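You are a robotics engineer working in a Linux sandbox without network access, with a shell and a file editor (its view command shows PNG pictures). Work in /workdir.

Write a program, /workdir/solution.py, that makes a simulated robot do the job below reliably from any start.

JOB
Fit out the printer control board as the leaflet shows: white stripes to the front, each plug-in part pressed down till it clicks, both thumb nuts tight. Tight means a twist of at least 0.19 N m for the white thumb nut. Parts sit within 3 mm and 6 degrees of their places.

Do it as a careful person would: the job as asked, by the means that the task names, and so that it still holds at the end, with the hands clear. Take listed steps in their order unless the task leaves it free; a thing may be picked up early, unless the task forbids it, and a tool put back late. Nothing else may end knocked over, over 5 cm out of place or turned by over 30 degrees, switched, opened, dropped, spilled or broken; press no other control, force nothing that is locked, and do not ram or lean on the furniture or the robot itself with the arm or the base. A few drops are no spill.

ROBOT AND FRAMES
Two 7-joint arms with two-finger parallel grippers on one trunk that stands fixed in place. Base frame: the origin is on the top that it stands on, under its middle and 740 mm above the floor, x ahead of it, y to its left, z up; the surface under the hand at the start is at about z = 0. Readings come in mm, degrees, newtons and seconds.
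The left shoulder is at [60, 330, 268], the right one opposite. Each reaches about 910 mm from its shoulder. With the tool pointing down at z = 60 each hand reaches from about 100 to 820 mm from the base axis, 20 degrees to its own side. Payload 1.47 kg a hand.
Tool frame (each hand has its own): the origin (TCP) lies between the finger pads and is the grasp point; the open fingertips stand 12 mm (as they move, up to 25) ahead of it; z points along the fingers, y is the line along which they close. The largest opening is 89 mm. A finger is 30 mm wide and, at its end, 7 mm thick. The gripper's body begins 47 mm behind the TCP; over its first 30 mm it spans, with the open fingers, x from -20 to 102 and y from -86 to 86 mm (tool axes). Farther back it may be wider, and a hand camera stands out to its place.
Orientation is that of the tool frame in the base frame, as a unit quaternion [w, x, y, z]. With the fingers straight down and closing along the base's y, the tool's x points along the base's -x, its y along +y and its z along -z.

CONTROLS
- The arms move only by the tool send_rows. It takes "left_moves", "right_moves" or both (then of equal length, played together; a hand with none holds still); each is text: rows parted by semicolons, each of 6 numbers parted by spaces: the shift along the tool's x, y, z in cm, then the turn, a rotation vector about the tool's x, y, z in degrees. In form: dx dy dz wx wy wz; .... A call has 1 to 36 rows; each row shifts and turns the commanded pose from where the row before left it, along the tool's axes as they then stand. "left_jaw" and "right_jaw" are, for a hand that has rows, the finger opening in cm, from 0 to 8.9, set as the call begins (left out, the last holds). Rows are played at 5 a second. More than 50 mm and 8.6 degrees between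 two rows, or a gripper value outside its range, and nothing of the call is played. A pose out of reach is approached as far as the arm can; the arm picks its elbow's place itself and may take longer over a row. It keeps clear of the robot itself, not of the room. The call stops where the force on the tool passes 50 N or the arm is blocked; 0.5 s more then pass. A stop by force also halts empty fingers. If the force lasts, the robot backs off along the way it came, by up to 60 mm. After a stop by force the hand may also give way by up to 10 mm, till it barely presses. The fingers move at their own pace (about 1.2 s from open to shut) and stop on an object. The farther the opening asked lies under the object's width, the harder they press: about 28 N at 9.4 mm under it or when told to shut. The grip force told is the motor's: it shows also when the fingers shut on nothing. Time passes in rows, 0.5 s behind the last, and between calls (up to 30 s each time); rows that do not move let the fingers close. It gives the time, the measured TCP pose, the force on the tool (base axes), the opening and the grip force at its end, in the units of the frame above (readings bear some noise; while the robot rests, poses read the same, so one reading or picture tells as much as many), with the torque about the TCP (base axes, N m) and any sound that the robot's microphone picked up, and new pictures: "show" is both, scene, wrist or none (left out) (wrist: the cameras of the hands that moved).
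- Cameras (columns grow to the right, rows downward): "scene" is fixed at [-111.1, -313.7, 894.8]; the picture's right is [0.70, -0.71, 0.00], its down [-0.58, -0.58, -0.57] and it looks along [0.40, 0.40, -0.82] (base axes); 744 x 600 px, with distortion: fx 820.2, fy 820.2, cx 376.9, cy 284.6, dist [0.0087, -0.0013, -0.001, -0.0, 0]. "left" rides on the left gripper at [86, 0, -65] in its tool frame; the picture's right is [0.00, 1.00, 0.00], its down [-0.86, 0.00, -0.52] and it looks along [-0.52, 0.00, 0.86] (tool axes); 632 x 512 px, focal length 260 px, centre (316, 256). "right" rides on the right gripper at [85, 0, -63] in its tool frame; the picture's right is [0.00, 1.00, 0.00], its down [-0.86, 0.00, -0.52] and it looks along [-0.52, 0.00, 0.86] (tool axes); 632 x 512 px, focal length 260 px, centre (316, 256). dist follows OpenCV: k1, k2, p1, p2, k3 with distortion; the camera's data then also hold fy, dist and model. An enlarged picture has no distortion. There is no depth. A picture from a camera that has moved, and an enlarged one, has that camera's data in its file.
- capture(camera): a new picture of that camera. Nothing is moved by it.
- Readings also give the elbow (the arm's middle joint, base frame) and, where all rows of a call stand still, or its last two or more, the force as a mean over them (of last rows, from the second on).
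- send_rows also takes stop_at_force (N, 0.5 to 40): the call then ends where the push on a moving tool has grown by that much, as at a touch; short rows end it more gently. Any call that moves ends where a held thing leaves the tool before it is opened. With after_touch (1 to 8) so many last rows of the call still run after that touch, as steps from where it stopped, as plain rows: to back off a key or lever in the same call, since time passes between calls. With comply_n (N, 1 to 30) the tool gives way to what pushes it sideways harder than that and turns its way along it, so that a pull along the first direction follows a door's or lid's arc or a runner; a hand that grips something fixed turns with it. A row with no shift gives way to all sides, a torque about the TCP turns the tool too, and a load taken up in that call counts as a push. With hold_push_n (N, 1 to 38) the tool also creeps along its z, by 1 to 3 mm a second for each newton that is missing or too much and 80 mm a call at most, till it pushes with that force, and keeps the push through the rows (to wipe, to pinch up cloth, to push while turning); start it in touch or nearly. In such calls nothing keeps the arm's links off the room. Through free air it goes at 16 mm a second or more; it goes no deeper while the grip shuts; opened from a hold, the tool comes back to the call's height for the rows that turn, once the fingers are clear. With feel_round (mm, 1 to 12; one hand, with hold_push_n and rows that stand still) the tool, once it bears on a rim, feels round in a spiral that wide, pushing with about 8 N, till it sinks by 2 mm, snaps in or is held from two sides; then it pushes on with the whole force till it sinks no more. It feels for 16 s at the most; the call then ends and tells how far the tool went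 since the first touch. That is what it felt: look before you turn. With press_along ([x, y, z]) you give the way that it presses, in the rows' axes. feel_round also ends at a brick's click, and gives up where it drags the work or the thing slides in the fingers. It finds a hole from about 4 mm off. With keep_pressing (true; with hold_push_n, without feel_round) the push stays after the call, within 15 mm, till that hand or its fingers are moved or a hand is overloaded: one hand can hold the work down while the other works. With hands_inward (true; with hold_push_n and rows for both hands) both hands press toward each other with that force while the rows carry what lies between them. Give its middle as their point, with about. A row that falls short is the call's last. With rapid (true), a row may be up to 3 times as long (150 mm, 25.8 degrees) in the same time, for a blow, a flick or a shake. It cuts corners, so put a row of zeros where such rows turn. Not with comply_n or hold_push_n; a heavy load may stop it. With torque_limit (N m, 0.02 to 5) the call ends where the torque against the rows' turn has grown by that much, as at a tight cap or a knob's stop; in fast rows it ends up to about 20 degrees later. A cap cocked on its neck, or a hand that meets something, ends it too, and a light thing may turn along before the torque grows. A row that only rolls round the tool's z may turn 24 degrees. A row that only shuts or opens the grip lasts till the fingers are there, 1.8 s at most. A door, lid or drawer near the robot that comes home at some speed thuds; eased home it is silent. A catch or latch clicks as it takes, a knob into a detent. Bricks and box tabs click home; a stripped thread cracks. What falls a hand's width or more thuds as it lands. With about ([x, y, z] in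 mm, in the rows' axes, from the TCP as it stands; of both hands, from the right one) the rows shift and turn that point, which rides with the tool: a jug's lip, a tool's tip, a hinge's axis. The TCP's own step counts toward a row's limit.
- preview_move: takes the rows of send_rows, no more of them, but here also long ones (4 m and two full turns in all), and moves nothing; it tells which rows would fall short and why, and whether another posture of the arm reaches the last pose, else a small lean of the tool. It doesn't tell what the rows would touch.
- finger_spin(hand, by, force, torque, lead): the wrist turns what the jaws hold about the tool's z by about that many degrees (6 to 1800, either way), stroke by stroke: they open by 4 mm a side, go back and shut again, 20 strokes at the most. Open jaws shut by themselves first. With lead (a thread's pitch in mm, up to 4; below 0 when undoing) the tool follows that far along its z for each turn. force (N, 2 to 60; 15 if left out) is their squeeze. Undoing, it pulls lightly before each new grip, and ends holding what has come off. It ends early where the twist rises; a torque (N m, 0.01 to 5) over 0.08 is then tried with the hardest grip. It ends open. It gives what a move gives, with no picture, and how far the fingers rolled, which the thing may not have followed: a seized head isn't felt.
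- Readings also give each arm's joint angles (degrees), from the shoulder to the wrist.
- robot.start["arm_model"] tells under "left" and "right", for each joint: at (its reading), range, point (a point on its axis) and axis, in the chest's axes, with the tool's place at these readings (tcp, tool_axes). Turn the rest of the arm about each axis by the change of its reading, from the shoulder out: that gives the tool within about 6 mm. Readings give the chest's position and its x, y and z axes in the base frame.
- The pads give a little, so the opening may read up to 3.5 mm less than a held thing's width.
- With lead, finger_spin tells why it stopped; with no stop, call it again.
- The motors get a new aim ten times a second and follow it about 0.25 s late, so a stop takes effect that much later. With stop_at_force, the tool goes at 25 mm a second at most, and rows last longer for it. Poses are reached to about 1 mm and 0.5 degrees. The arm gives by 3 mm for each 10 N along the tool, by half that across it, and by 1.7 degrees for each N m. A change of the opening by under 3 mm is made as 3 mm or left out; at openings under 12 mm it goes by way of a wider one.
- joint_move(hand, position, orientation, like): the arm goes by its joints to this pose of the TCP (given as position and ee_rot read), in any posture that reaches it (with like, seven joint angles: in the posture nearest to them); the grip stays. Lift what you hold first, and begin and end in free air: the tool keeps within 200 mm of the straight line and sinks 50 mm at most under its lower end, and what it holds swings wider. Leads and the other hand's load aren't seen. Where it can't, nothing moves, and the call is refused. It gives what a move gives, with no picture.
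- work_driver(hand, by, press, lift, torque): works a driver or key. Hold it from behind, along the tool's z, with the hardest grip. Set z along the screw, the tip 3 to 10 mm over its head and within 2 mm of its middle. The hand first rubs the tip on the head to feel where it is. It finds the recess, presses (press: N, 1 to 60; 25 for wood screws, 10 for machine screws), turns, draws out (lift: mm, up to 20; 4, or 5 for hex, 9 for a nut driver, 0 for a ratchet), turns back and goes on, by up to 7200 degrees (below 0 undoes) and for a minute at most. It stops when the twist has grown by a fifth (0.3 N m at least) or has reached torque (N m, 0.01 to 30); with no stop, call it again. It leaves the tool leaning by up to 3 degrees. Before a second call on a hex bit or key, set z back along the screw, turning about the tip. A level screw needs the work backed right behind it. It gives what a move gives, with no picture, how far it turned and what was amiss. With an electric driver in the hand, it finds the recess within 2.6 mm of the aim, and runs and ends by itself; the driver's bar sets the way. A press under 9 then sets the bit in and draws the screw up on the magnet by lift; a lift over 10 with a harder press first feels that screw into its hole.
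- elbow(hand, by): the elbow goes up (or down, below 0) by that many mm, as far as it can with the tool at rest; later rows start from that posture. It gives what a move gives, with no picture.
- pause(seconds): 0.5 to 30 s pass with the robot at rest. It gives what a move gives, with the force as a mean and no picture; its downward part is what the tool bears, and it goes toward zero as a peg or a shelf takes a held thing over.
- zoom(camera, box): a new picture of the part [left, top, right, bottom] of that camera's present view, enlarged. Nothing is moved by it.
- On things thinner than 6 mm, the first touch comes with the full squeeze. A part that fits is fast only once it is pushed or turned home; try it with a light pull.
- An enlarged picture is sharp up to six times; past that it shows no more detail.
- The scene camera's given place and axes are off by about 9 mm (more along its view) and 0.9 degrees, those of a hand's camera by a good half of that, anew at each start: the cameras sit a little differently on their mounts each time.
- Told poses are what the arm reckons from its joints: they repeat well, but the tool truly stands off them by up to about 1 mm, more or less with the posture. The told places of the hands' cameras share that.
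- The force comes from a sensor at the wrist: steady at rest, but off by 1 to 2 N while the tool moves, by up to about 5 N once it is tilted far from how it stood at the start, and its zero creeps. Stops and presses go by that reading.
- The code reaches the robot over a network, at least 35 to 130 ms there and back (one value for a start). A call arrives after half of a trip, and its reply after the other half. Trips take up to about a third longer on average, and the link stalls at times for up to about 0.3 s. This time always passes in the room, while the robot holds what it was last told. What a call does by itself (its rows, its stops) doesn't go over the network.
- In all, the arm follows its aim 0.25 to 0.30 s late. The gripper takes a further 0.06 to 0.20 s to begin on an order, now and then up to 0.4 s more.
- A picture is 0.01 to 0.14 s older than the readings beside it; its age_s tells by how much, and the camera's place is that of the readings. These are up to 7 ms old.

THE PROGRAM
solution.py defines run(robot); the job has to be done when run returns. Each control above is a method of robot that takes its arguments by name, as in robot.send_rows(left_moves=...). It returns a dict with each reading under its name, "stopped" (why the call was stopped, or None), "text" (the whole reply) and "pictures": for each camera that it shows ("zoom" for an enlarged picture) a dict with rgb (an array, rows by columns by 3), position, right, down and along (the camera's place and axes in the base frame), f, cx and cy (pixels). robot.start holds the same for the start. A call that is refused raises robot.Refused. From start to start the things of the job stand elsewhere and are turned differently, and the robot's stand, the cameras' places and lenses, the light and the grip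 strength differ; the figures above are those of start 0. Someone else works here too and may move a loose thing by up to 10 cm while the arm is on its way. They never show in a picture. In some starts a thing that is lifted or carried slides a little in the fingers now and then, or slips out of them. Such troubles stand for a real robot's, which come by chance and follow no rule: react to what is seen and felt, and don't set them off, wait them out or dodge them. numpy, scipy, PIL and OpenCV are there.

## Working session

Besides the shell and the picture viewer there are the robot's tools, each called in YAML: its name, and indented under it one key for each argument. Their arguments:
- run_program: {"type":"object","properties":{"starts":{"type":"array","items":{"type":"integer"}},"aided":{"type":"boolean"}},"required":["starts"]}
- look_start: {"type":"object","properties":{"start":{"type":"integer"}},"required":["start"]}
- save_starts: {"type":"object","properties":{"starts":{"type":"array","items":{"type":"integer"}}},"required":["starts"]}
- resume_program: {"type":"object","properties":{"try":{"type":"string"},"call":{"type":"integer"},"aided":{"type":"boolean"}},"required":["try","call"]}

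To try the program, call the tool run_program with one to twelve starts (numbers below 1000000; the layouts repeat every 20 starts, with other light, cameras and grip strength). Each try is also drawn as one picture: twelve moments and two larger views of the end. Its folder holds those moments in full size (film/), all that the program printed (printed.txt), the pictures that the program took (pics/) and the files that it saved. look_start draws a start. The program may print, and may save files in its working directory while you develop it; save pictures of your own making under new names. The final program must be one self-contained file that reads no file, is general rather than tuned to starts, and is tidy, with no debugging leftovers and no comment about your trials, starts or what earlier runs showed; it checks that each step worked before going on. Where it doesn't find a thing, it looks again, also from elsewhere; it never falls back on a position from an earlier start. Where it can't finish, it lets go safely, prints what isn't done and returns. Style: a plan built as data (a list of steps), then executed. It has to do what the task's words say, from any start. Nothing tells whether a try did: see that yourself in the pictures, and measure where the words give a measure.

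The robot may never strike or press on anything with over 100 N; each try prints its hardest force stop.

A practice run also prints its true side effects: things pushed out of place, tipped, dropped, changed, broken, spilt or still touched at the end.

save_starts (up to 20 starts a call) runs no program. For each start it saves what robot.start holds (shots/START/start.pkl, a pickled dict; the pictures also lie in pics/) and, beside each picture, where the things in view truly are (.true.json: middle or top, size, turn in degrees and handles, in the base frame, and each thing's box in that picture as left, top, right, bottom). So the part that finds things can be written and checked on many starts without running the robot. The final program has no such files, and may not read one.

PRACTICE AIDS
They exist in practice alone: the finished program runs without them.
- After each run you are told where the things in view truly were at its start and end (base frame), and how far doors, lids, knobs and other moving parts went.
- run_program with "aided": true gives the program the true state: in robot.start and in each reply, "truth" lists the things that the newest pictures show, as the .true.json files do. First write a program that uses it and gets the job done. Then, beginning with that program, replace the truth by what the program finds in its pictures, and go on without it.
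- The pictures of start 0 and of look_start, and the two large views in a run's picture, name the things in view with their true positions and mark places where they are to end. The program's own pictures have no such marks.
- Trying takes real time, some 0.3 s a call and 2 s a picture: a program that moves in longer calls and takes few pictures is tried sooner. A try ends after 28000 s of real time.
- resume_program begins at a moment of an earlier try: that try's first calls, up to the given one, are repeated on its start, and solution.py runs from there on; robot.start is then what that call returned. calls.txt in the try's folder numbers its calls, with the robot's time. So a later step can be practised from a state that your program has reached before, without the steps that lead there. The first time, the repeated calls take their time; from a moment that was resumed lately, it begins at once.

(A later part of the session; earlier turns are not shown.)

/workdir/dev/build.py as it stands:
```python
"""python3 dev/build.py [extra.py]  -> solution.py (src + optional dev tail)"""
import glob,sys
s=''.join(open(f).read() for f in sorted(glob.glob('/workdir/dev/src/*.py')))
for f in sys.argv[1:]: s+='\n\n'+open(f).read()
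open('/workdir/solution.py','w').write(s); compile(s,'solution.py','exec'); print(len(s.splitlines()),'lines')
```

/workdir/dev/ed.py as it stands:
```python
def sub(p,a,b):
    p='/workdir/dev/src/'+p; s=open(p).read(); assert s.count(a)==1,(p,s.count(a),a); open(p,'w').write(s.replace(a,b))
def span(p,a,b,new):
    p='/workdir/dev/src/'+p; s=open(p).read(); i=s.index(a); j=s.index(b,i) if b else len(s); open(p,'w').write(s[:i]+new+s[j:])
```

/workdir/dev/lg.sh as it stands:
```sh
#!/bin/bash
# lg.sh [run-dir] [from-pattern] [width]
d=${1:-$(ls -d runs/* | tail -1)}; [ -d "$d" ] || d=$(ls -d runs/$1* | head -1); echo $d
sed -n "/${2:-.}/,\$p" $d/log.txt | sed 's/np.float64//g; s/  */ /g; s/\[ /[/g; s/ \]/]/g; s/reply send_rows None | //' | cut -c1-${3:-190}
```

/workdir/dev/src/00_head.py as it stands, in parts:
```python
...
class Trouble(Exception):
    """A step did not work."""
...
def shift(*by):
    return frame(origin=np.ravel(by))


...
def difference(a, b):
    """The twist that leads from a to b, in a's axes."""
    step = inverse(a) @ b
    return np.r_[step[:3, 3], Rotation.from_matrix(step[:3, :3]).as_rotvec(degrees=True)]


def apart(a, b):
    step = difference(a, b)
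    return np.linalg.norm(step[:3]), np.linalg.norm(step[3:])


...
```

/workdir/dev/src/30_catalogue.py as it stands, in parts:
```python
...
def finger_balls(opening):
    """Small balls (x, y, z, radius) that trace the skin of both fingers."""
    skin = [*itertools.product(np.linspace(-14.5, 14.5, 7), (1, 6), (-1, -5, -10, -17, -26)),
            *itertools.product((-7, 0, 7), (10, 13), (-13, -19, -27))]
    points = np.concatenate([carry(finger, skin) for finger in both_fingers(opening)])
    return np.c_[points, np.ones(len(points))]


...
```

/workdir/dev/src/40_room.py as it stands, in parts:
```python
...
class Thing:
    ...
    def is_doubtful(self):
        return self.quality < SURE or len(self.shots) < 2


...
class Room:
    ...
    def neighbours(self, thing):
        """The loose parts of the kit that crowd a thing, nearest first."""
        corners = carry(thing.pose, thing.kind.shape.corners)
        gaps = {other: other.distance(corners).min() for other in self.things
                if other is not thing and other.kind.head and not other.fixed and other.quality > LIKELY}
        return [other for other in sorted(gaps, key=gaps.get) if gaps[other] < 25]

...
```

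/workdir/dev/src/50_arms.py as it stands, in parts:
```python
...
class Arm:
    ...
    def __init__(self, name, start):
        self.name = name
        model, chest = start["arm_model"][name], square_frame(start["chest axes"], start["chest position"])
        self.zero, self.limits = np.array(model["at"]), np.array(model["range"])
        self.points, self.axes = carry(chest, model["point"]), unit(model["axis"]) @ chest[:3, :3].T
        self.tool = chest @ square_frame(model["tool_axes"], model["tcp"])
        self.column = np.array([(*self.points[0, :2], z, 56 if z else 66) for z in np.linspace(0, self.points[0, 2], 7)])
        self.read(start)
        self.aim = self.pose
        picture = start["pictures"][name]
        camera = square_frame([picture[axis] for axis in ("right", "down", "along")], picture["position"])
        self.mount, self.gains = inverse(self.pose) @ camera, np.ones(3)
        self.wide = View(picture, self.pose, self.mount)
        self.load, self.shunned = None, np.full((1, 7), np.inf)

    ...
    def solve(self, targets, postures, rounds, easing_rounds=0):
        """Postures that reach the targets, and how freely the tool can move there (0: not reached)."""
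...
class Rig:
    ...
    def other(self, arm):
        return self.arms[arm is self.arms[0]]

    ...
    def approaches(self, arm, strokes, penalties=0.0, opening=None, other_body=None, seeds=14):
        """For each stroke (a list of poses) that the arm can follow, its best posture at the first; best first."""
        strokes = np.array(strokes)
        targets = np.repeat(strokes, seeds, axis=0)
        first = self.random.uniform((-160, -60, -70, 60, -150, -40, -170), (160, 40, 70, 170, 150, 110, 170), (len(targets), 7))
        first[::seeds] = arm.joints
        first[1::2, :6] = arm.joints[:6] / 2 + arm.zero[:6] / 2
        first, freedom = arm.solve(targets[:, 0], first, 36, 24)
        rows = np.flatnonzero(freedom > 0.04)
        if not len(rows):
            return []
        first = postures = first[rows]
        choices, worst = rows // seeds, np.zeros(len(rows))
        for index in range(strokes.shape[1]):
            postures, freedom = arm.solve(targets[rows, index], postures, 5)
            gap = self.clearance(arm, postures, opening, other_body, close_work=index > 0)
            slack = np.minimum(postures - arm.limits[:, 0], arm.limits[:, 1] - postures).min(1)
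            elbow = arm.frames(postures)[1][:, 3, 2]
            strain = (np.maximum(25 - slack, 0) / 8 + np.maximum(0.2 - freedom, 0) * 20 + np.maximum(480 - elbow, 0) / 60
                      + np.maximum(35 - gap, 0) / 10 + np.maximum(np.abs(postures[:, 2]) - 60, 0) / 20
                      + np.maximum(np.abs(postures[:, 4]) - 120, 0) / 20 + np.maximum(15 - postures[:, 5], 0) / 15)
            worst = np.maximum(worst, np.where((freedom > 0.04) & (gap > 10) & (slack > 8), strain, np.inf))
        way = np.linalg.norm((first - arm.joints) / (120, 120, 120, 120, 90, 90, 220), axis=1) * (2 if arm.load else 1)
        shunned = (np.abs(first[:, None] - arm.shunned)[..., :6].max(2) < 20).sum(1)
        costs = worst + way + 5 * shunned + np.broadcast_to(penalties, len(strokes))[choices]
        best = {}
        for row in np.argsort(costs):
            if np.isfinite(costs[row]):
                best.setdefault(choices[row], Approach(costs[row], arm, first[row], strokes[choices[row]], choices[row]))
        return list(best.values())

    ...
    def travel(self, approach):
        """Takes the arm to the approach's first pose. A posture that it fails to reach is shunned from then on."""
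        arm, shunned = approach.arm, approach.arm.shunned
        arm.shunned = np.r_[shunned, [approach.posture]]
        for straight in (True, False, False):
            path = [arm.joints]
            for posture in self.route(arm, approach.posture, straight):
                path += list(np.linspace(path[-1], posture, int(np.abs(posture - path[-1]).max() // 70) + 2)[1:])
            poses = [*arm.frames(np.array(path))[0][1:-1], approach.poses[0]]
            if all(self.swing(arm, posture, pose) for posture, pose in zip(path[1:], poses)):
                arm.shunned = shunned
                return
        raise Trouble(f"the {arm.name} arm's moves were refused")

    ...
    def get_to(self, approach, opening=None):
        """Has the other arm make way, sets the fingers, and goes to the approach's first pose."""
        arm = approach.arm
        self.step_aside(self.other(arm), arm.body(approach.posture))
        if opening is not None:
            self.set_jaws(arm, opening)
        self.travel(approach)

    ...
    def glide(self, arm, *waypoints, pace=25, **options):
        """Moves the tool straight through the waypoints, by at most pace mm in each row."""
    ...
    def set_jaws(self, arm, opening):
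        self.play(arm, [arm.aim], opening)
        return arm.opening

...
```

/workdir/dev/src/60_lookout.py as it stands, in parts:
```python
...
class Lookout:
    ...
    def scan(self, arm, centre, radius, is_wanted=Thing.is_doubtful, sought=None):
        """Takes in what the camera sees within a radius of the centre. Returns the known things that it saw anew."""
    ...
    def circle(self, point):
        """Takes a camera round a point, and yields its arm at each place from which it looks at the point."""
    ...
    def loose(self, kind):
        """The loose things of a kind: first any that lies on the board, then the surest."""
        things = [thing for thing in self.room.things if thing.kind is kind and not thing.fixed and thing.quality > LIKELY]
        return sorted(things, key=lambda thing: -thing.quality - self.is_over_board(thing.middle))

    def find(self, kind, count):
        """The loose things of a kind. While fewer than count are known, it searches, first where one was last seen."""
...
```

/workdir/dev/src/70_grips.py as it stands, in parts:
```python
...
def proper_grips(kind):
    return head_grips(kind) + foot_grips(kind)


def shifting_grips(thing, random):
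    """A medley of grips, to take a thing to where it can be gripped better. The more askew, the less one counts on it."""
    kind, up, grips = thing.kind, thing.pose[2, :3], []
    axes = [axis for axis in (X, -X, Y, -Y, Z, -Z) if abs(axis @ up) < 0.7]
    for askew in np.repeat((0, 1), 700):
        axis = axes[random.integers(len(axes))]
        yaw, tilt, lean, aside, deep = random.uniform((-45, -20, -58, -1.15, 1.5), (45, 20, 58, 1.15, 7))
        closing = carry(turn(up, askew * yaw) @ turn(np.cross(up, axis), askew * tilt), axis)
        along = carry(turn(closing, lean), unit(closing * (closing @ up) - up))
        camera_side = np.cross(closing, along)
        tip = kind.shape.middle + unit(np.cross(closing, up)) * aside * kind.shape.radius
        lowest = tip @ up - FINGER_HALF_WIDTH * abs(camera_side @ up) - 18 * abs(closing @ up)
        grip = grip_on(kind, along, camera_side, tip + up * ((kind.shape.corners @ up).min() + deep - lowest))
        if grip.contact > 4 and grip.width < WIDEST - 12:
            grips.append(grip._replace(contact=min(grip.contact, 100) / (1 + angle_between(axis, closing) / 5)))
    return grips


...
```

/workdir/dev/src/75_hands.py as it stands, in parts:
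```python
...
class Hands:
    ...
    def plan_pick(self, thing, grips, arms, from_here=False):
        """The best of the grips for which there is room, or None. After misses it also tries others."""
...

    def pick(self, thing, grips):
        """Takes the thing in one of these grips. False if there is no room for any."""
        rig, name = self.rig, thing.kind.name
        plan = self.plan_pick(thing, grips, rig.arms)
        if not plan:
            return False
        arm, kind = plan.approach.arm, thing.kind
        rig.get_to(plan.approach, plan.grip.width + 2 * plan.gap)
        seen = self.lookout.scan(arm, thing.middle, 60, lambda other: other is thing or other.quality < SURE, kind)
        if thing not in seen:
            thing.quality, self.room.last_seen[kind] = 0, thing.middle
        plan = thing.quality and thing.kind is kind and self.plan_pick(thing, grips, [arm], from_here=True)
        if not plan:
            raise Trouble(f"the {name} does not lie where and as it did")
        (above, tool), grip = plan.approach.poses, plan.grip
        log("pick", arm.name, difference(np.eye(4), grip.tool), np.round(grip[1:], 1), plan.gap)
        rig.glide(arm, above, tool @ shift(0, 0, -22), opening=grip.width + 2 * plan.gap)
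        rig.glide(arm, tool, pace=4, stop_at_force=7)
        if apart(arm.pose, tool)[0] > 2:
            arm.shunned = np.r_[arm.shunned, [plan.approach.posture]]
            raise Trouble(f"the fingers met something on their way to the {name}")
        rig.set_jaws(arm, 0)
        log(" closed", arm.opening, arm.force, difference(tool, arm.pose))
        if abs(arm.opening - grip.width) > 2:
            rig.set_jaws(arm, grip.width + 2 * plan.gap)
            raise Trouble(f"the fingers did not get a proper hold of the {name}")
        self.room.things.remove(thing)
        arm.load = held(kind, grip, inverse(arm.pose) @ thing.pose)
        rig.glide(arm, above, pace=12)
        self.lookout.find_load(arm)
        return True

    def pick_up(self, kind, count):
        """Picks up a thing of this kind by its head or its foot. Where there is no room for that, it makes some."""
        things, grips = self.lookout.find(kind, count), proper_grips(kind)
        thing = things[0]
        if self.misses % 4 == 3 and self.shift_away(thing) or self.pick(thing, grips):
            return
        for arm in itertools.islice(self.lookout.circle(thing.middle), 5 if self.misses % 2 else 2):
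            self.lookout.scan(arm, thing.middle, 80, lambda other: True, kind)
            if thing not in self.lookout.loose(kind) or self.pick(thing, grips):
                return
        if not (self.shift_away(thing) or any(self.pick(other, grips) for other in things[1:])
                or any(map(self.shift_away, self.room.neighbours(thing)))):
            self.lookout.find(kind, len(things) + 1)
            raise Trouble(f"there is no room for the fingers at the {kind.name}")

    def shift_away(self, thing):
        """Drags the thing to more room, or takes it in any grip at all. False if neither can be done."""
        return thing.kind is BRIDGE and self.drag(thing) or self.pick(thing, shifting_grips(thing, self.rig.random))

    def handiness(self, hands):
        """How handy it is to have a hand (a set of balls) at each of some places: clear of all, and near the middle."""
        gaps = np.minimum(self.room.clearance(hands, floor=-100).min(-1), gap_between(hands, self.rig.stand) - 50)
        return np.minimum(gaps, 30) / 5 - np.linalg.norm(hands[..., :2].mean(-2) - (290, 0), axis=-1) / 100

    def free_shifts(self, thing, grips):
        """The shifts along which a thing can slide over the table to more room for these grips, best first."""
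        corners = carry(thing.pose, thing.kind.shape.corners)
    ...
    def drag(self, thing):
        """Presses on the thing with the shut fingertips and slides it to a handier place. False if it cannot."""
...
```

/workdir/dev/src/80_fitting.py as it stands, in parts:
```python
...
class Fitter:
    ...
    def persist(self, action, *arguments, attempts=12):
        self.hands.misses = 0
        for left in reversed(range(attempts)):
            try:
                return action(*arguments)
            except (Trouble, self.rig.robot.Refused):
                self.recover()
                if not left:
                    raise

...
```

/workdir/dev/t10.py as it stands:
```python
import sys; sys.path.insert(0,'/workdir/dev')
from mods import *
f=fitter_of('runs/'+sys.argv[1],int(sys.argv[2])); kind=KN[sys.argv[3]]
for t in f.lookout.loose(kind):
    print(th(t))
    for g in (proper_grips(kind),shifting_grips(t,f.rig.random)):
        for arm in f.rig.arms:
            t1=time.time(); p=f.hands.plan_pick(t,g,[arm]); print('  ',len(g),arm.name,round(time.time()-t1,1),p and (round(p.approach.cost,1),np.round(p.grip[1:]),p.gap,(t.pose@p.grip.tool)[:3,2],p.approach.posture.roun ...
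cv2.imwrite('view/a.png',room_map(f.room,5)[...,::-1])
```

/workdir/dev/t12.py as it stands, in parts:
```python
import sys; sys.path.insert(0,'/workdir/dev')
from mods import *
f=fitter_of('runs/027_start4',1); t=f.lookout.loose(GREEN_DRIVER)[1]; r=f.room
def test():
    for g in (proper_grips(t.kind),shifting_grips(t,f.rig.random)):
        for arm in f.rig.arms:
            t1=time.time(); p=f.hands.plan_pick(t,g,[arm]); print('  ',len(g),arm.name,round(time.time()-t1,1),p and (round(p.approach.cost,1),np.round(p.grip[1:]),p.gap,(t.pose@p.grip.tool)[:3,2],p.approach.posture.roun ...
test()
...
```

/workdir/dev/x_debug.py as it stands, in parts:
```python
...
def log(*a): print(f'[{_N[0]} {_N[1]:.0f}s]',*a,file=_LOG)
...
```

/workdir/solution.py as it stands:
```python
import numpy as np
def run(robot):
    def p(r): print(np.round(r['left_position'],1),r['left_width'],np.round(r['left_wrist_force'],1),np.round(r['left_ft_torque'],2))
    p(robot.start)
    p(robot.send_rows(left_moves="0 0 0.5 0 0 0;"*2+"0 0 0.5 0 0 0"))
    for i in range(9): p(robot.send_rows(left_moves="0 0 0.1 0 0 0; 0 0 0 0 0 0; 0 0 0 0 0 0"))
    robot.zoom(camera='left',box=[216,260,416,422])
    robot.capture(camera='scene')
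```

```bash
cd /workdir && python3 - <<'E'
import sys; sys.path.insert(0,'dev')
from ed import *
sub('30_catalogue.py','(10, 13), (-13, -19, -27))]','(10, 13), (-9, -14, -20, -27))]')
sub('75_hands.py','''        rig.glide(arm, tool, pace=4, stop_at_force=7)
        if apart(arm.pose, tool)[0] > 2:
            arm.shunned''','''        stopped = rig.glide(arm, tool, pace=4, stop_at_force=7)["stopped"]
        if apart(arm.pose, tool)[0] > (1.3 if stopped else 2):
            arm.shunned''')
E
dev/lg.sh 029_start11 "===== 6" 150 | sed '/===== 7/,$d' | grep "rec .*blue fuse.*q0\.[4-9]" | awk 'NR<5||NR%4==0' | head -24; grep -c " rec " runs/029_start11/log.txt;  dev/lg.sh 029_start11 "===== 6" 150 | sed '/TROUBLE/,$d' | grep "rec " | sed 's/.*-> //; s/\[.*q/q/' | awk '{$NF=substr($NF,1,4); print}' | sort | uniq -c | sort -rn | head
```

```text
[468 597s] rec 103 3 [229. -13.] -> blue fuse [228. -13.9 2.6] up[-0. 1. -0.] q0.81
[473 606s] rec 104 3 [228. -14.] -> blue fuse [228.7 -14.5 2.6] up[-0. 1. -0.] q0.85
[479 615s] rec 106 3 [229. -15.] -> blue fuse [228.3 -13.7 2.6] up[-0. 1. -0.] q0.89
[485 625s] rec 108 3 [228. -14.] -> blue fuse [228. -14.2 2.6] up[-0. 1. -0.] q0.90
[507 662s] rec 116 3 [229. -14.] -> blue fuse [227.8 -13.4 2.6] up[-0. 1. 0.] q0.88
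[550 711s] rec 143 3 [228. -14.] -> blue fuse [228.7 -14.3 2.6] up[-0. 1. 0.] q0.92
[646 795s] rec 199 3 [229. -13.] -> blue fuse [228.3 -13.6 2.6] up[0. 1. 0.] q0.88
[670 832s] rec 203 3 [228. -14.] -> blue fuse [227.9 -14.4 2.6] up[-0. 1. 0.] q0.90
[693 870s] rec 207 1 [228. -14.] -> blue fuse [233.7 -13.1 2.6] up[0. 1. 0.] q0.91
[712 900s] rec 212 1 [234. -14.] -> blue fuse [233.4 -11.3 2.6] up[0. 1. 0.] q0.86
[739 937s] rec 224 3 [234. -13.] -> blue fuse [234.2 -12.8 2.6] up[0. 1. -0.] q0.85
[780 986s] rec 249 3 [235. -13.] -> blue fuse [233.7 -13. 2.6] up[-0. 1. 0.] q0.90
[881 1082s] rec 304 3 [234. -13.] -> blue fuse [233.7 -12.2 2.6] up[0. 1. -0.] q0.80
[904 1115s] rec 314 3 [234. -14.] -> blue fuse [233.7 -13.3 2.6] up[-0. 1. -0.] q0.82
[926 1156s] rec 322 3 [234. -13.] -> blue fuse [232.9 -13.7 2.6] up[-0. 1. -0.] q0.85
[1055 1269s] rec 406 3 [235. -13.] -> blue fuse [233.1 -13.4 2.6] up[-0. 1. -0.] q0.90
[1095 1330s] rec 416 1 [380. 4.] -> blue fuse [382.6 8.8 2.6] up[-0. 1. -0.] q0.94
[1117 1356s] rec 424 3 [383. 9.] -> blue fuse [382.6 9.2 2.6] up[0. 1. -0.] q0.87
[1151 1409s] rec 433 3 [383. 9.] -> blue fuse [382.8 9.3 2.6] up[0. 1. 0.] q0.83
[1201 1491s] rec 443 1 [395. 225.] -> blue fuse [395.2 224.9 2.6] up[0. 1. -0.] q0.97
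426
     15 red fuse q0.2
     10 fan bridge q0.0
      9 blue fuse q0.8
      6 red fuse q0.3
      6 radio module q0.7
      5 plug holder q0.1
      5 plug holder q0.0
      4 radio module q0.6
      4 blue fuse q0.9
      3 thumb nut q0.2
```

```bash
cd /workdir && L(){ sed 's/np.float64//g; s/  */ /g; s/\[ /[/g; s/ \]/]/g' | cut -c1-150; }; dev/lg.sh 029_start12 "===== 7" 150 | head -14; for s in 12 13; do grep -B3 -A3 "proper hold" runs/029_start$s/log.txt | grep -v "q0\.[0-3]" | L; done; echo SLIPS; for s in 10 11 13; do grep "pick \|closed\|slipped\|meet\| load " runs/029_start$s/log.txt | grep -B4 "slipped" | grep -v "meet" | L; done
```

```text
runs/029_start12
[541 736s] ===== 7 wide terminal block cpu 142 real 610
[546 741s] rec 122 3 [347. -312.] -> wide terminal block [347. -311.6 6.2] up[-0. 1. -0.] q0.92
[546 741s] TROUBLE the wide terminal block does not lie where and as it did
[551 747s] rec 123 3 [347. -312.] -> wide terminal block [347.7 -311.3 6.2] up[0. 1. 0.] q0.98
[551 747s] TROUBLE the wide terminal block does not lie where and as it did
[556 753s] rec 124 3 [348. -311.] -> wide terminal block [347.4 -311.3 6.2] up[0. 1. 0.] q0.99
[556 753s] TROUBLE the wide terminal block does not lie where and as it did
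[562 764s] rec 125 3 [347. -311.] -> wide terminal block [347.6 -311.4 6.2] up[0. 1. 0.] q0.98
[562 764s] pick right [8.84 22.62 11.65 -0.6 127.01 -127.01] [23.3 79.6] 6
[565 772s] closed 22.8 [-0.1 -0.1 -0.2] [0.31 0.14 0.46 0.16 0.06 -0.05]
[567 774s] twins [(0.86, 1474), (0.35, 1371)]
[567 774s] load 126 [-0.24 -0.43 -0. -0. -0. -1.75] [-0.27 -0.28 0.1] 0.86
[567 774s] put down right [270. 213.35 6.54]
[259 320s] rec 077 1 [395. 225.] -> green driver [395.3 225. 7.3] up[0.98 -0. -0.2] q0.77
[259 320s] pick left [18.14 0. -5. 127.28 0. -127.28] [20.3 29.4] 6
[262 326s] closed 0.0 [0.3 -0.4 -0.1] [-0.13 -0. 0.56 -0.09 0.04 -0.08]
[263 328s] TROUBLE the fingers did not get a proper hold of the green driver
[269 335s] TROUBLE the green driver does not lie where and as it did
[278 348s] rec 078 1 [456. 277.] -> green driver [459.3 281.5 7.3] up[0.98 -0. -0.2] q0.86
[286 360s] rec 079 2 [459. 281.] -> green driver [459.6 282.2 7.3] up[0.98 0. -0.2] q0.85
[285 402s] rec 098 3 [235. -36.] -> green driver [233.8 -35.9 7.3] up[0.98 -0. -0.2] q0.80
[285 402s] pick right [25.18 -7.59 -2.44 -122.46 22.13 122.19] [23.7 5.9] 6
[288 413s] closed 21.6 [0.6 0. 0.6] [-0.04 -0.13 0.32 -0.01 0.1 0.01]
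[289 414s] TROUBLE the fingers did not get a proper hold of the green driver
[296 422s] rec 099 3 [177. -59.] -> purple driver [177.2 -58.4 7.3] up[0.98 -0. -0.2] q0.70
[297 422s] rec 100 3 [234. -79.] -> purple driver [234.4 -78.6 7.3] up[0.98 -0. -0.2] q0.72
[298 422s] rec 101 3 [234. -36.] -> green driver [234.3 -34.2 7.3] up[0.98 0. -0.2] q0.68
--
[626 924s] rec 166 3 [123. 45.] -> blue fuse [122.7 45.4 2.6] up[0. 1. -0.] q0.91
[626 924s] pick right [-0. 24.42 18.09 69.46 -69.46 69.16] [19. 29.6] 6
[629 930s] closed 0.3 [-1.1 1.8 2.5] [2.27 -1.49 -5.59 -0.09 0.18 -0.06]
[630 932s] TROUBLE the fingers did not get a proper hold of the blue fuse
[638 942s] rec 167 1 [142. 43.] -> blue fuse [142.2 39.8 2.6] up[0. 1. -0.] q0.84
[644 952s] rec 168 2 [142. 40.] -> blue fuse [142.3 39.9 2.6] up[0. 1. 0.] q0.90
[644 952s] pick left [0. 23.2 -5. 69.28 69.28 -69.28] [19. 13.] 6
SLIPS
[304 389s] load 079 [-2.18 -0. -2. -0. -2.77 -0.] [0.06 0.07 -0.] [-0.72 -0.27 -0.71] 0.89
[307 395s] closed 13.5 13.3 [-0.9 0.2 0.3] [1.5 0.1 -1.2] [-0.09 0.24 -0.03 0.07 0.13 -0.19]
[311 398s] load 080 [0.41 0. -0.16 -0. -0.17 0.] [0.05 0.05 -0.13] [1.1 0.05 0.78] 0.9
[314 404s] TROUBLE the purple driver slipped out of the fingers
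--
[662 938s] load 131 [0.36 0. -0.31 0. 0.12 -0.] [-0.08 -0.15 -0.03] 0.96
[667 944s] load 132 [0.05 -0. 0.05 0. 0.05 0.] [-0.04 -0.06 0.07] [0.26 -0. -0.24] 0.9
[681 959s] pick left [0. -0. 31.72 90. -155.88 -0.] [27. 84.7] 6
[684 966s] closed 26.4 [-1. -0.1 0.4] [-0.31 -0.02 0.04 -0.06 0.1 -0.22]
[685 968s] TROUBLE the thumb nut slipped out of the fingers
[1081 1312s] pick left [0. 23.2 -5. 69.28 69.28 -69.28] [19. 13.] 6
[1084 1318s] closed 18.8 [0.1 -1.3 -0.6] [0.17 -0.01 0.2 -0.06 0.15 -0.05]
[1086 1319s] load 413 [-0. 0.44 -0.06 3.17 -0. 0.] [-0.56 -0.01 0.1] 0.81
[1088 1324s] TROUBLE the blue fuse slipped out of the fingers
--
[1384 1740s] load 471 [-0.06 -0. 0.01 0. 0.19 0.] [0.01 0.01 0.06] [-0. -0.05 -0.17] 0.81
[1399 1762s] pick right [0. 0. 33.81 180. 0. 0.] [39.8 89.4] 6
[1402 1768s] closed 40.1 [0.7 0.1 0.7] [0.09 0.2 0.21 0.16 0. 0.16]
[1405 1770s] load 474 [-1.31 0. -0.36 0. -0.12 -0.] [-0.09 0.05 0.01] 0.94
[1407 1773s] TROUBLE the fan bridge slipped out of the fingers
[192 241s] load 072 [-0.8 -0. 1.02 0. 0.06 -0.] [0.01 0.07 -0.] [-0.21 0.64 0.39] 0.92
[195 246s] closed 13.5 13.3 [-0.9 -0.1 0.5] [1. 0.1 -0.1] [-0.34 0.16 -0.04 0.19 -0.1 0.01]
[199 249s] load 073 [0.28 0. -0.84 0. -0.13 0.] [-0.08 0.09 0.02] [0.49 0.12 -0.32] 0.79
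[207 259s] TROUBLE the green driver slipped out of the fingers
--
[396 594s] pick right [24.74 0. -5. 127.28 0. -127.28] [20.3 17.1] 6
[399 601s] closed 20.4 [0.3 0.2 0.3] [-0.18 0.16 -0.4 -0.09 -0.19 -0.15]
[401 602s] load 125 [-0.23 0. 0.07 0. 0.27 0.] [-0.69 -0.08 0.08] 0.96
[403 607s] TROUBLE the purple driver slipped out of the fingers
[417 628s] pick right [0. -19.72 -5. -69.28 69.28 69.28] [15.3 58.4] 6
[420 633s] closed 15.3 [0.1 0.3 0.] [-0.44 0.14 0.83 -0.1 0.01 -0.1]
[422 635s] load 129 [-0. 0.31 -0.1 0.11 0. -0.] [0.97 1. -0.04] 0.83
[424 639s] TROUBLE the purple driver slipped out of the fingers
--
[514 759s] load 143 [0.01 -0. -0.1 0. -0.06 -0.] [-0.01 -0.01 -0.07] [0.51 0.63 -0.23] [0.16 -0.35 0.34] 0.7
[547 802s] pick right [-0. 25.38 14.25 69.61 69.61 -69.07] [19. 17.6] 6
[550 807s] closed 18.9 [0.1 0. 0.2] [0.35 -0.14 0.29 0.03 0.01 -0.06]
[552 809s] load 154 [0. -0.14 -0.49 1.48 0. 0.] [0.08 0. 0.04] 0.97
[557 820s] TROUBLE the red fuse slipped out of the fingers
```

```bash
cd /workdir && python3 - <<'E'
import sys; sys.path.insert(0,'dev')
from ed import *
sub('50_arms.py','''        first[::seeds] = arm.joints
        first[1::2, :6] = arm.joints[:6] / 2 + arm.zero[:6] / 2
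        first, freedom = arm.solve(targets[:, 0], first, 36, 24)
''','''        first[1::2, :6] = arm.joints[:6] / 2 + arm.zero[:6] / 2
        first[::seeds] = arm.joints
        first, freedom = arm.solve(targets[:, 0], first, 36, 24 if seeds > 1 else 0)
''')
sub('50_arms.py','''self.load, self.shunned = None, np.full((1, 7), np.inf)''','''self.load, self.shunned = None, []''')
sub('50_arms.py','''        shunned = (np.abs(first[:, None] - arm.shunned)[..., :6].max(2) < 20).sum(1)
''','''        shunned = sum(np.abs(first - posture)[:, :6].max(1) < 20 for posture in arm.shunned)
''')
sub('50_arms.py','''        arm, shunned = approach.arm, approach.arm.shunned
        arm.shunned = np.r_[shunned, [approach.posture]]
''','''        arm = approach.arm
        arm.shunned.append(approach.posture)
''')
sub('50_arms.py','''                arm.shunned = shunned
''','''                arm.shunned.pop()
''')
sub('50_arms.py','''A posture that it fails to reach is shunned from then on.''','''A posture that it fails to reach stays shunned.''')
span('75_hands.py','    def pick(self','        rig.set_jaws(arm, 0)','''    def pick(self, thing, grips):
        """Takes the thing in one of these grips. False if there is no room for any."""
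        rig, kind, name = self.rig, thing.kind, thing.kind.name
        plan = self.plan_pick(thing, grips, rig.arms)
        if not plan:
            return False
        arm = plan.approach.arm
        rig.get_to(plan.approach, plan.grip.width + 2 * plan.gap)
        arm.shunned.append(arm.joints)
        seen = self.lookout.scan(arm, thing.middle, 60, lambda other: other is thing or other.quality < SURE, kind)
        if thing not in seen:
            thing.quality, self.room.last_seen[kind] = 0, thing.middle
        plan = thing.quality and thing.kind is kind and self.plan_pick(thing, grips, [arm], from_here=True)
        if not plan:
            raise Trouble(f"the {name} does not lie where and as it did")
        (above, tool), grip = plan.approach.poses, plan.grip
        log("pick", arm.name, difference(np.eye(4), grip.tool), np.round(grip[1:], 1), plan.gap)
        rig.glide(arm, above, tool @ shift(0, 0, -22), opening=grip.width + 2 * plan.gap)
        stopped = rig.glide(arm, tool, pace=4, stop_at_force=7)["stopped"]
        if apart(arm.pose, tool)[0] > (1.3 if stopped else 2):
            raise Trouble(f"the fingers met something on their way to the {name}")
        arm.shunned.pop()
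''')
span('75_hands.py','    def pick_up','    def handiness','''    def pick_up(self, kind, count):
        """Picks up a thing of this kind by its head or its foot. Where there is no room for that, it makes some."""
        things, grips = self.lookout.find(kind, count), proper_grips(kind)
        thing = things[0]
        if self.misses % 4 == 3:
            self.misses += 1
            if self.shift_away(thing):
                return
        if self.pick(thing, grips):
            return
        for arm in itertools.islice(self.lookout.circle(thing.middle), 5 if self.misses % 2 else 2):
            self.lookout.scan(arm, thing.middle, 80, lambda other: True, kind)
            if thing not in self.lookout.loose(kind) or self.pick(thing, grips):
                return
        if not (self.shift_away(thing) or any(self.pick(other, grips) for other in things[1:])
                or any(map(self.shift_away, self.room.neighbours(thing)))):
            if thing.is_doubtful() or self.misses % 4 == 2:
                self.lookout.find(kind, len(things) + 1)
            raise Trouble(f"there is no room for the fingers at the {kind.name}")

    def shift_away(self, thing):
        """Drags a flat thing to more room, or takes any thing in any grip at all. False if neither can be done."""
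        flat = thing.kind in (BRIDGE, RED_FUSE, BLUE_FUSE)
        return flat and self.drag(thing) or self.pick(thing, shifting_grips(thing, self.rig.random))

''')
sub('70_grips.py','''        yaw, tilt, lean, aside, deep = random.uniform((-45, -20, -58, -1.15, 1.5), (45, 20, 58, 1.15, 7))
''','''        yaw, tilt, lean, height = random.uniform(-1, 1, 4) * random.random(4) * (60, 25, 75, 9)
''')
sub('70_grips.py','''* aside * kind.shape.radius
''','''* random.uniform(-1.15, 1.15) * kind.shape.radius
''')
sub('70_grips.py','''(kind.shape.corners @ up).min() + deep - lowest))''','''(kind.shape.corners @ up).min() + 1.3 + abs(height) - lowest))''')
sub('80_fitting.py','''        self.hands.misses = 0
''','''        self.hands.misses = 0
        for arm in self.rig.arms:
            arm.shunned.clear()
''')
E
dev/res.sh 029_start11 6 "[6]"; python3 dev/t10.py 029_start11 6 "blue fuse" | sed 's/np.float64//g; s/array//g; s/  */ /g';  python3 dev/t12.py | sed 's/np.float64//g; s/array//g; s/  */ /g' | grep -v "^ 92"
```

```text
2219 lines
try 029_start11 call 460
blue fuse [229.2 -13.5 2.6] up[0. 1. 0.] q0.81
 80 left 0.1 None
 80 right 0.0 None
 109 left 1.9 ((19.4), ([14., 3.]), 6, ([-0.02, -0.15, -0.99]), ([ 54., -9., 9., 155., 14., 28., -119.]), ([35.]))
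 109 right 1.9 ((18.8), ([14., 3.]), 6, ([-0.02, -0.15, -0.99]), ([ 67., -0., -1., 141., -3., 47., -121.]), ([35.]))
 596 left 3.7 None
 596 right 3.5 None
 608 left 2.2 ((16.0), ([20., 18.]), 6, ([ 0.37, -0.53, -0.77]), ([ -29., 38., -66., 152., -129., -71., -21.]), ([21.]))
 608 right 3.5 None
```

resume_program:
  try: "029_start11"
  call: 460

```text
start 11: the program ran to its end; ended at 706 s after 73 calls; force stops 0; side effects: none; picture: runs/031_start11/film.png
truly, at the start (base frame, mm): orange fan bridge middle [425.0, 30.0, 8.0], turned -90.0 degrees; green motor driver middle [373.0, 187.0, 7.0], turned 55.0 degrees; green motor driver middle [177.0, -50.0, 7.0], turned 155.0 degrees; green motor driver middle [328.0, 264.0, 7.0], turned 36.0 degrees; purple motor driver middle [124.0, 98.0, 7.0], turned 77.0 degrees; purple motor driver middle [440.0, -109.0, 7.0], turned 62.0 degrees; blue radio module middle [302.0, 190.0, 7.0], turned -110.0 degrees; red fuse middle [171.0, -127.0, 3.0], turned 37.0 degrees; blue fuse middle [228.0, -14.0, 3.0], turned -172.0 degrees; wide terminal block middle [164.0, -240.0, 6.0], turned -20.0 degrees; narrow terminal block middle [218.0, -296.0, 6.0], turned 124.0 degrees; white thumb nut middle [348.0, -131.0, 8.0], turned 77.0 degrees; white thumb nut middle [420.0, -191.0, 8.0], turned 130.0 degrees; leaflet middle [580.0, 48.0, 133.0], turned -89.0 degrees; teal filament spool middle [315.0, 385.0, 84.0], turned 0.0 degrees; white plug holder middle [240.0, -170.0, 5.0], turned -90.0 degrees
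truly, at the end (base frame, mm): orange fan bridge middle [425.0, 30.0, 8.0], turned -90.0 degrees; green motor driver middle [325.0, 58.0, 27.0], turned -90.0 degrees; green motor driver middle [325.0, 86.0, 27.0], turned -90.0 degrees; green motor driver middle [325.0, 30.0, 27.0], turned -90.0 degrees; purple motor driver middle [325.0, -26.0, 27.0], turned -90.0 degrees; purple motor driver middle [325.0, 2.0, 27.0], turned -90.0 degrees; blue radio module middle [302.0, 190.0, 7.0], turned -110.0 degrees; red fuse middle [278.0, 94.0, 24.0], turned 89.0 degrees; blue fuse middle [278.0, 64.0, 24.0], turned 90.0 degrees; wide terminal block middle [164.0, -240.0, 6.0], turned -20.0 degrees; narrow terminal block middle [218.0, -296.0, 6.0], turned 124.0 degrees; white thumb nut middle [348.0, -131.0, 8.0], turned 77.0 degrees; white thumb nut middle [420.0, -191.0, 8.0], turned 130.0 degrees; teal filament spool middle [315.0, 385.0, 84.0], turned 0.0 degrees; black thumb nut middle [240.0, -488.0, 64.0], turned -90.0 degrees; small white gear middle [281.0, -550.0, 67.0], turned 0.0 degrees
ok
```

```bash
cd /workdir && dev/lg.sh 031 . 150 | grep -v "rec .*q0\.[0-3]\|twins\|above\|in? \|reply send\|heard\|pressed\|left at" | head -40
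```

```text
runs/031_start11
[460 0s] ===== 6 blue fuse cpu 1 real 276
[468 597s] rec 001 1 [229. -13.] -> blue fuse [227.6 -14.1 2.6] up[-0. 1. 0.] q0.64
[473 604s] rec 002 2 [228. -14.] -> blue fuse [228.8 -14.2 2.6] up[-0. 1. -0.] q0.88
[473 604s] drag right [228.81 -14.15 2.6] [-24. 0. 0.] [0. 0. -1.]
[478 618s] on it [0.39 0.35 -0.86] [1.1 -0.8 4.5]
[479 620s] dragged [-22.61 1.45 -0.66] [1.8 -0.2 4.1]
[485 629s] rec 003 1 [206. -13.] -> blue fuse [204.2 -13.3 2.6] up[-0. 1. 0.] q0.82
[490 637s] rec 004 2 [204. -13.] -> blue fuse [203.9 -13.7 2.6] up[0. 1. -0.] q0.89
[490 637s] pick left [0. 23.2 -5. 69.28 69.28 -69.28] [19. 13.] 6
[493 643s] closed 18.8 [0.1 -0.6 -0.1] [-0.05 -0.07 -0.2 -0.09 0.08 -0.22]
[495 645s] slid? 005 [0.34 0.02 4.74] 0.69 False
[495 645s] load 006 [-0. 0.52 -0.18 4.74 0. -0.] [-0.38 0.08 0.1] 0.69
[495 645s] meet 2.3 [176.62 -3.65 115.78] [0.43 -0.25 -0.87] 3.6 1
[503 656s] load 007 [-0. -0.07 -0.37 -1.3 -0. -0.] [0.2 0.1 0.03] [-0.01 0.52 0.15] 0.83
[506 661s] closed 5.1 5.2 [1.7 0.6 0.6] [0. -0.7 0.] [0.21 -0.18 -0.71 -0.09 -0.19 0.14]
[510 664s] load 008 [-0.54 0. 1.25 -0. -0.04 0.] [-0.83 0.25 -0.14] [-0.07 -0.08 -0.41] 0.77
[514 670s] POSTURE [46.6 0.1 14.4 126.4 0.2 53.4 151.] [62.27 0.18 -1.25 126.28 -0.03 53.6 151.15]
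[518 674s] load 009 [-0.54 0. -0.17 0. 2.11 0.] [0. -0.01 -0.38] [-0.41 0.46 0.2] 0.75
[522 677s] load 010 [0.03 0. 0. 0. 0.06 -0.] [0. -0.01 -0.24] [-0.38 0.32 0.11] 0.83
[525 697s] the right tool went since the first touch: [0.0, -1.9, -3.5]
[525 697s] felt [-1.07 -0.55 3.36 -0.39 -0.21 -0.9] [3. -0.7 6.5]
[532 703s] in place 011 [-0.05 -0.08 0.29 -0.14 -0.21 -0.26] [(0.98, 326)]
[532 703s] ===== 7 wide terminal block cpu 16 real 352
```

```bash
cd /workdir && python3 dev/build.py dev/x_debug.py; df -h . | tail -1; du -sh runs
```

```text
2216 lines
/dev/vda        252G  5.3G   76G   7% /
3.8G	runs
```

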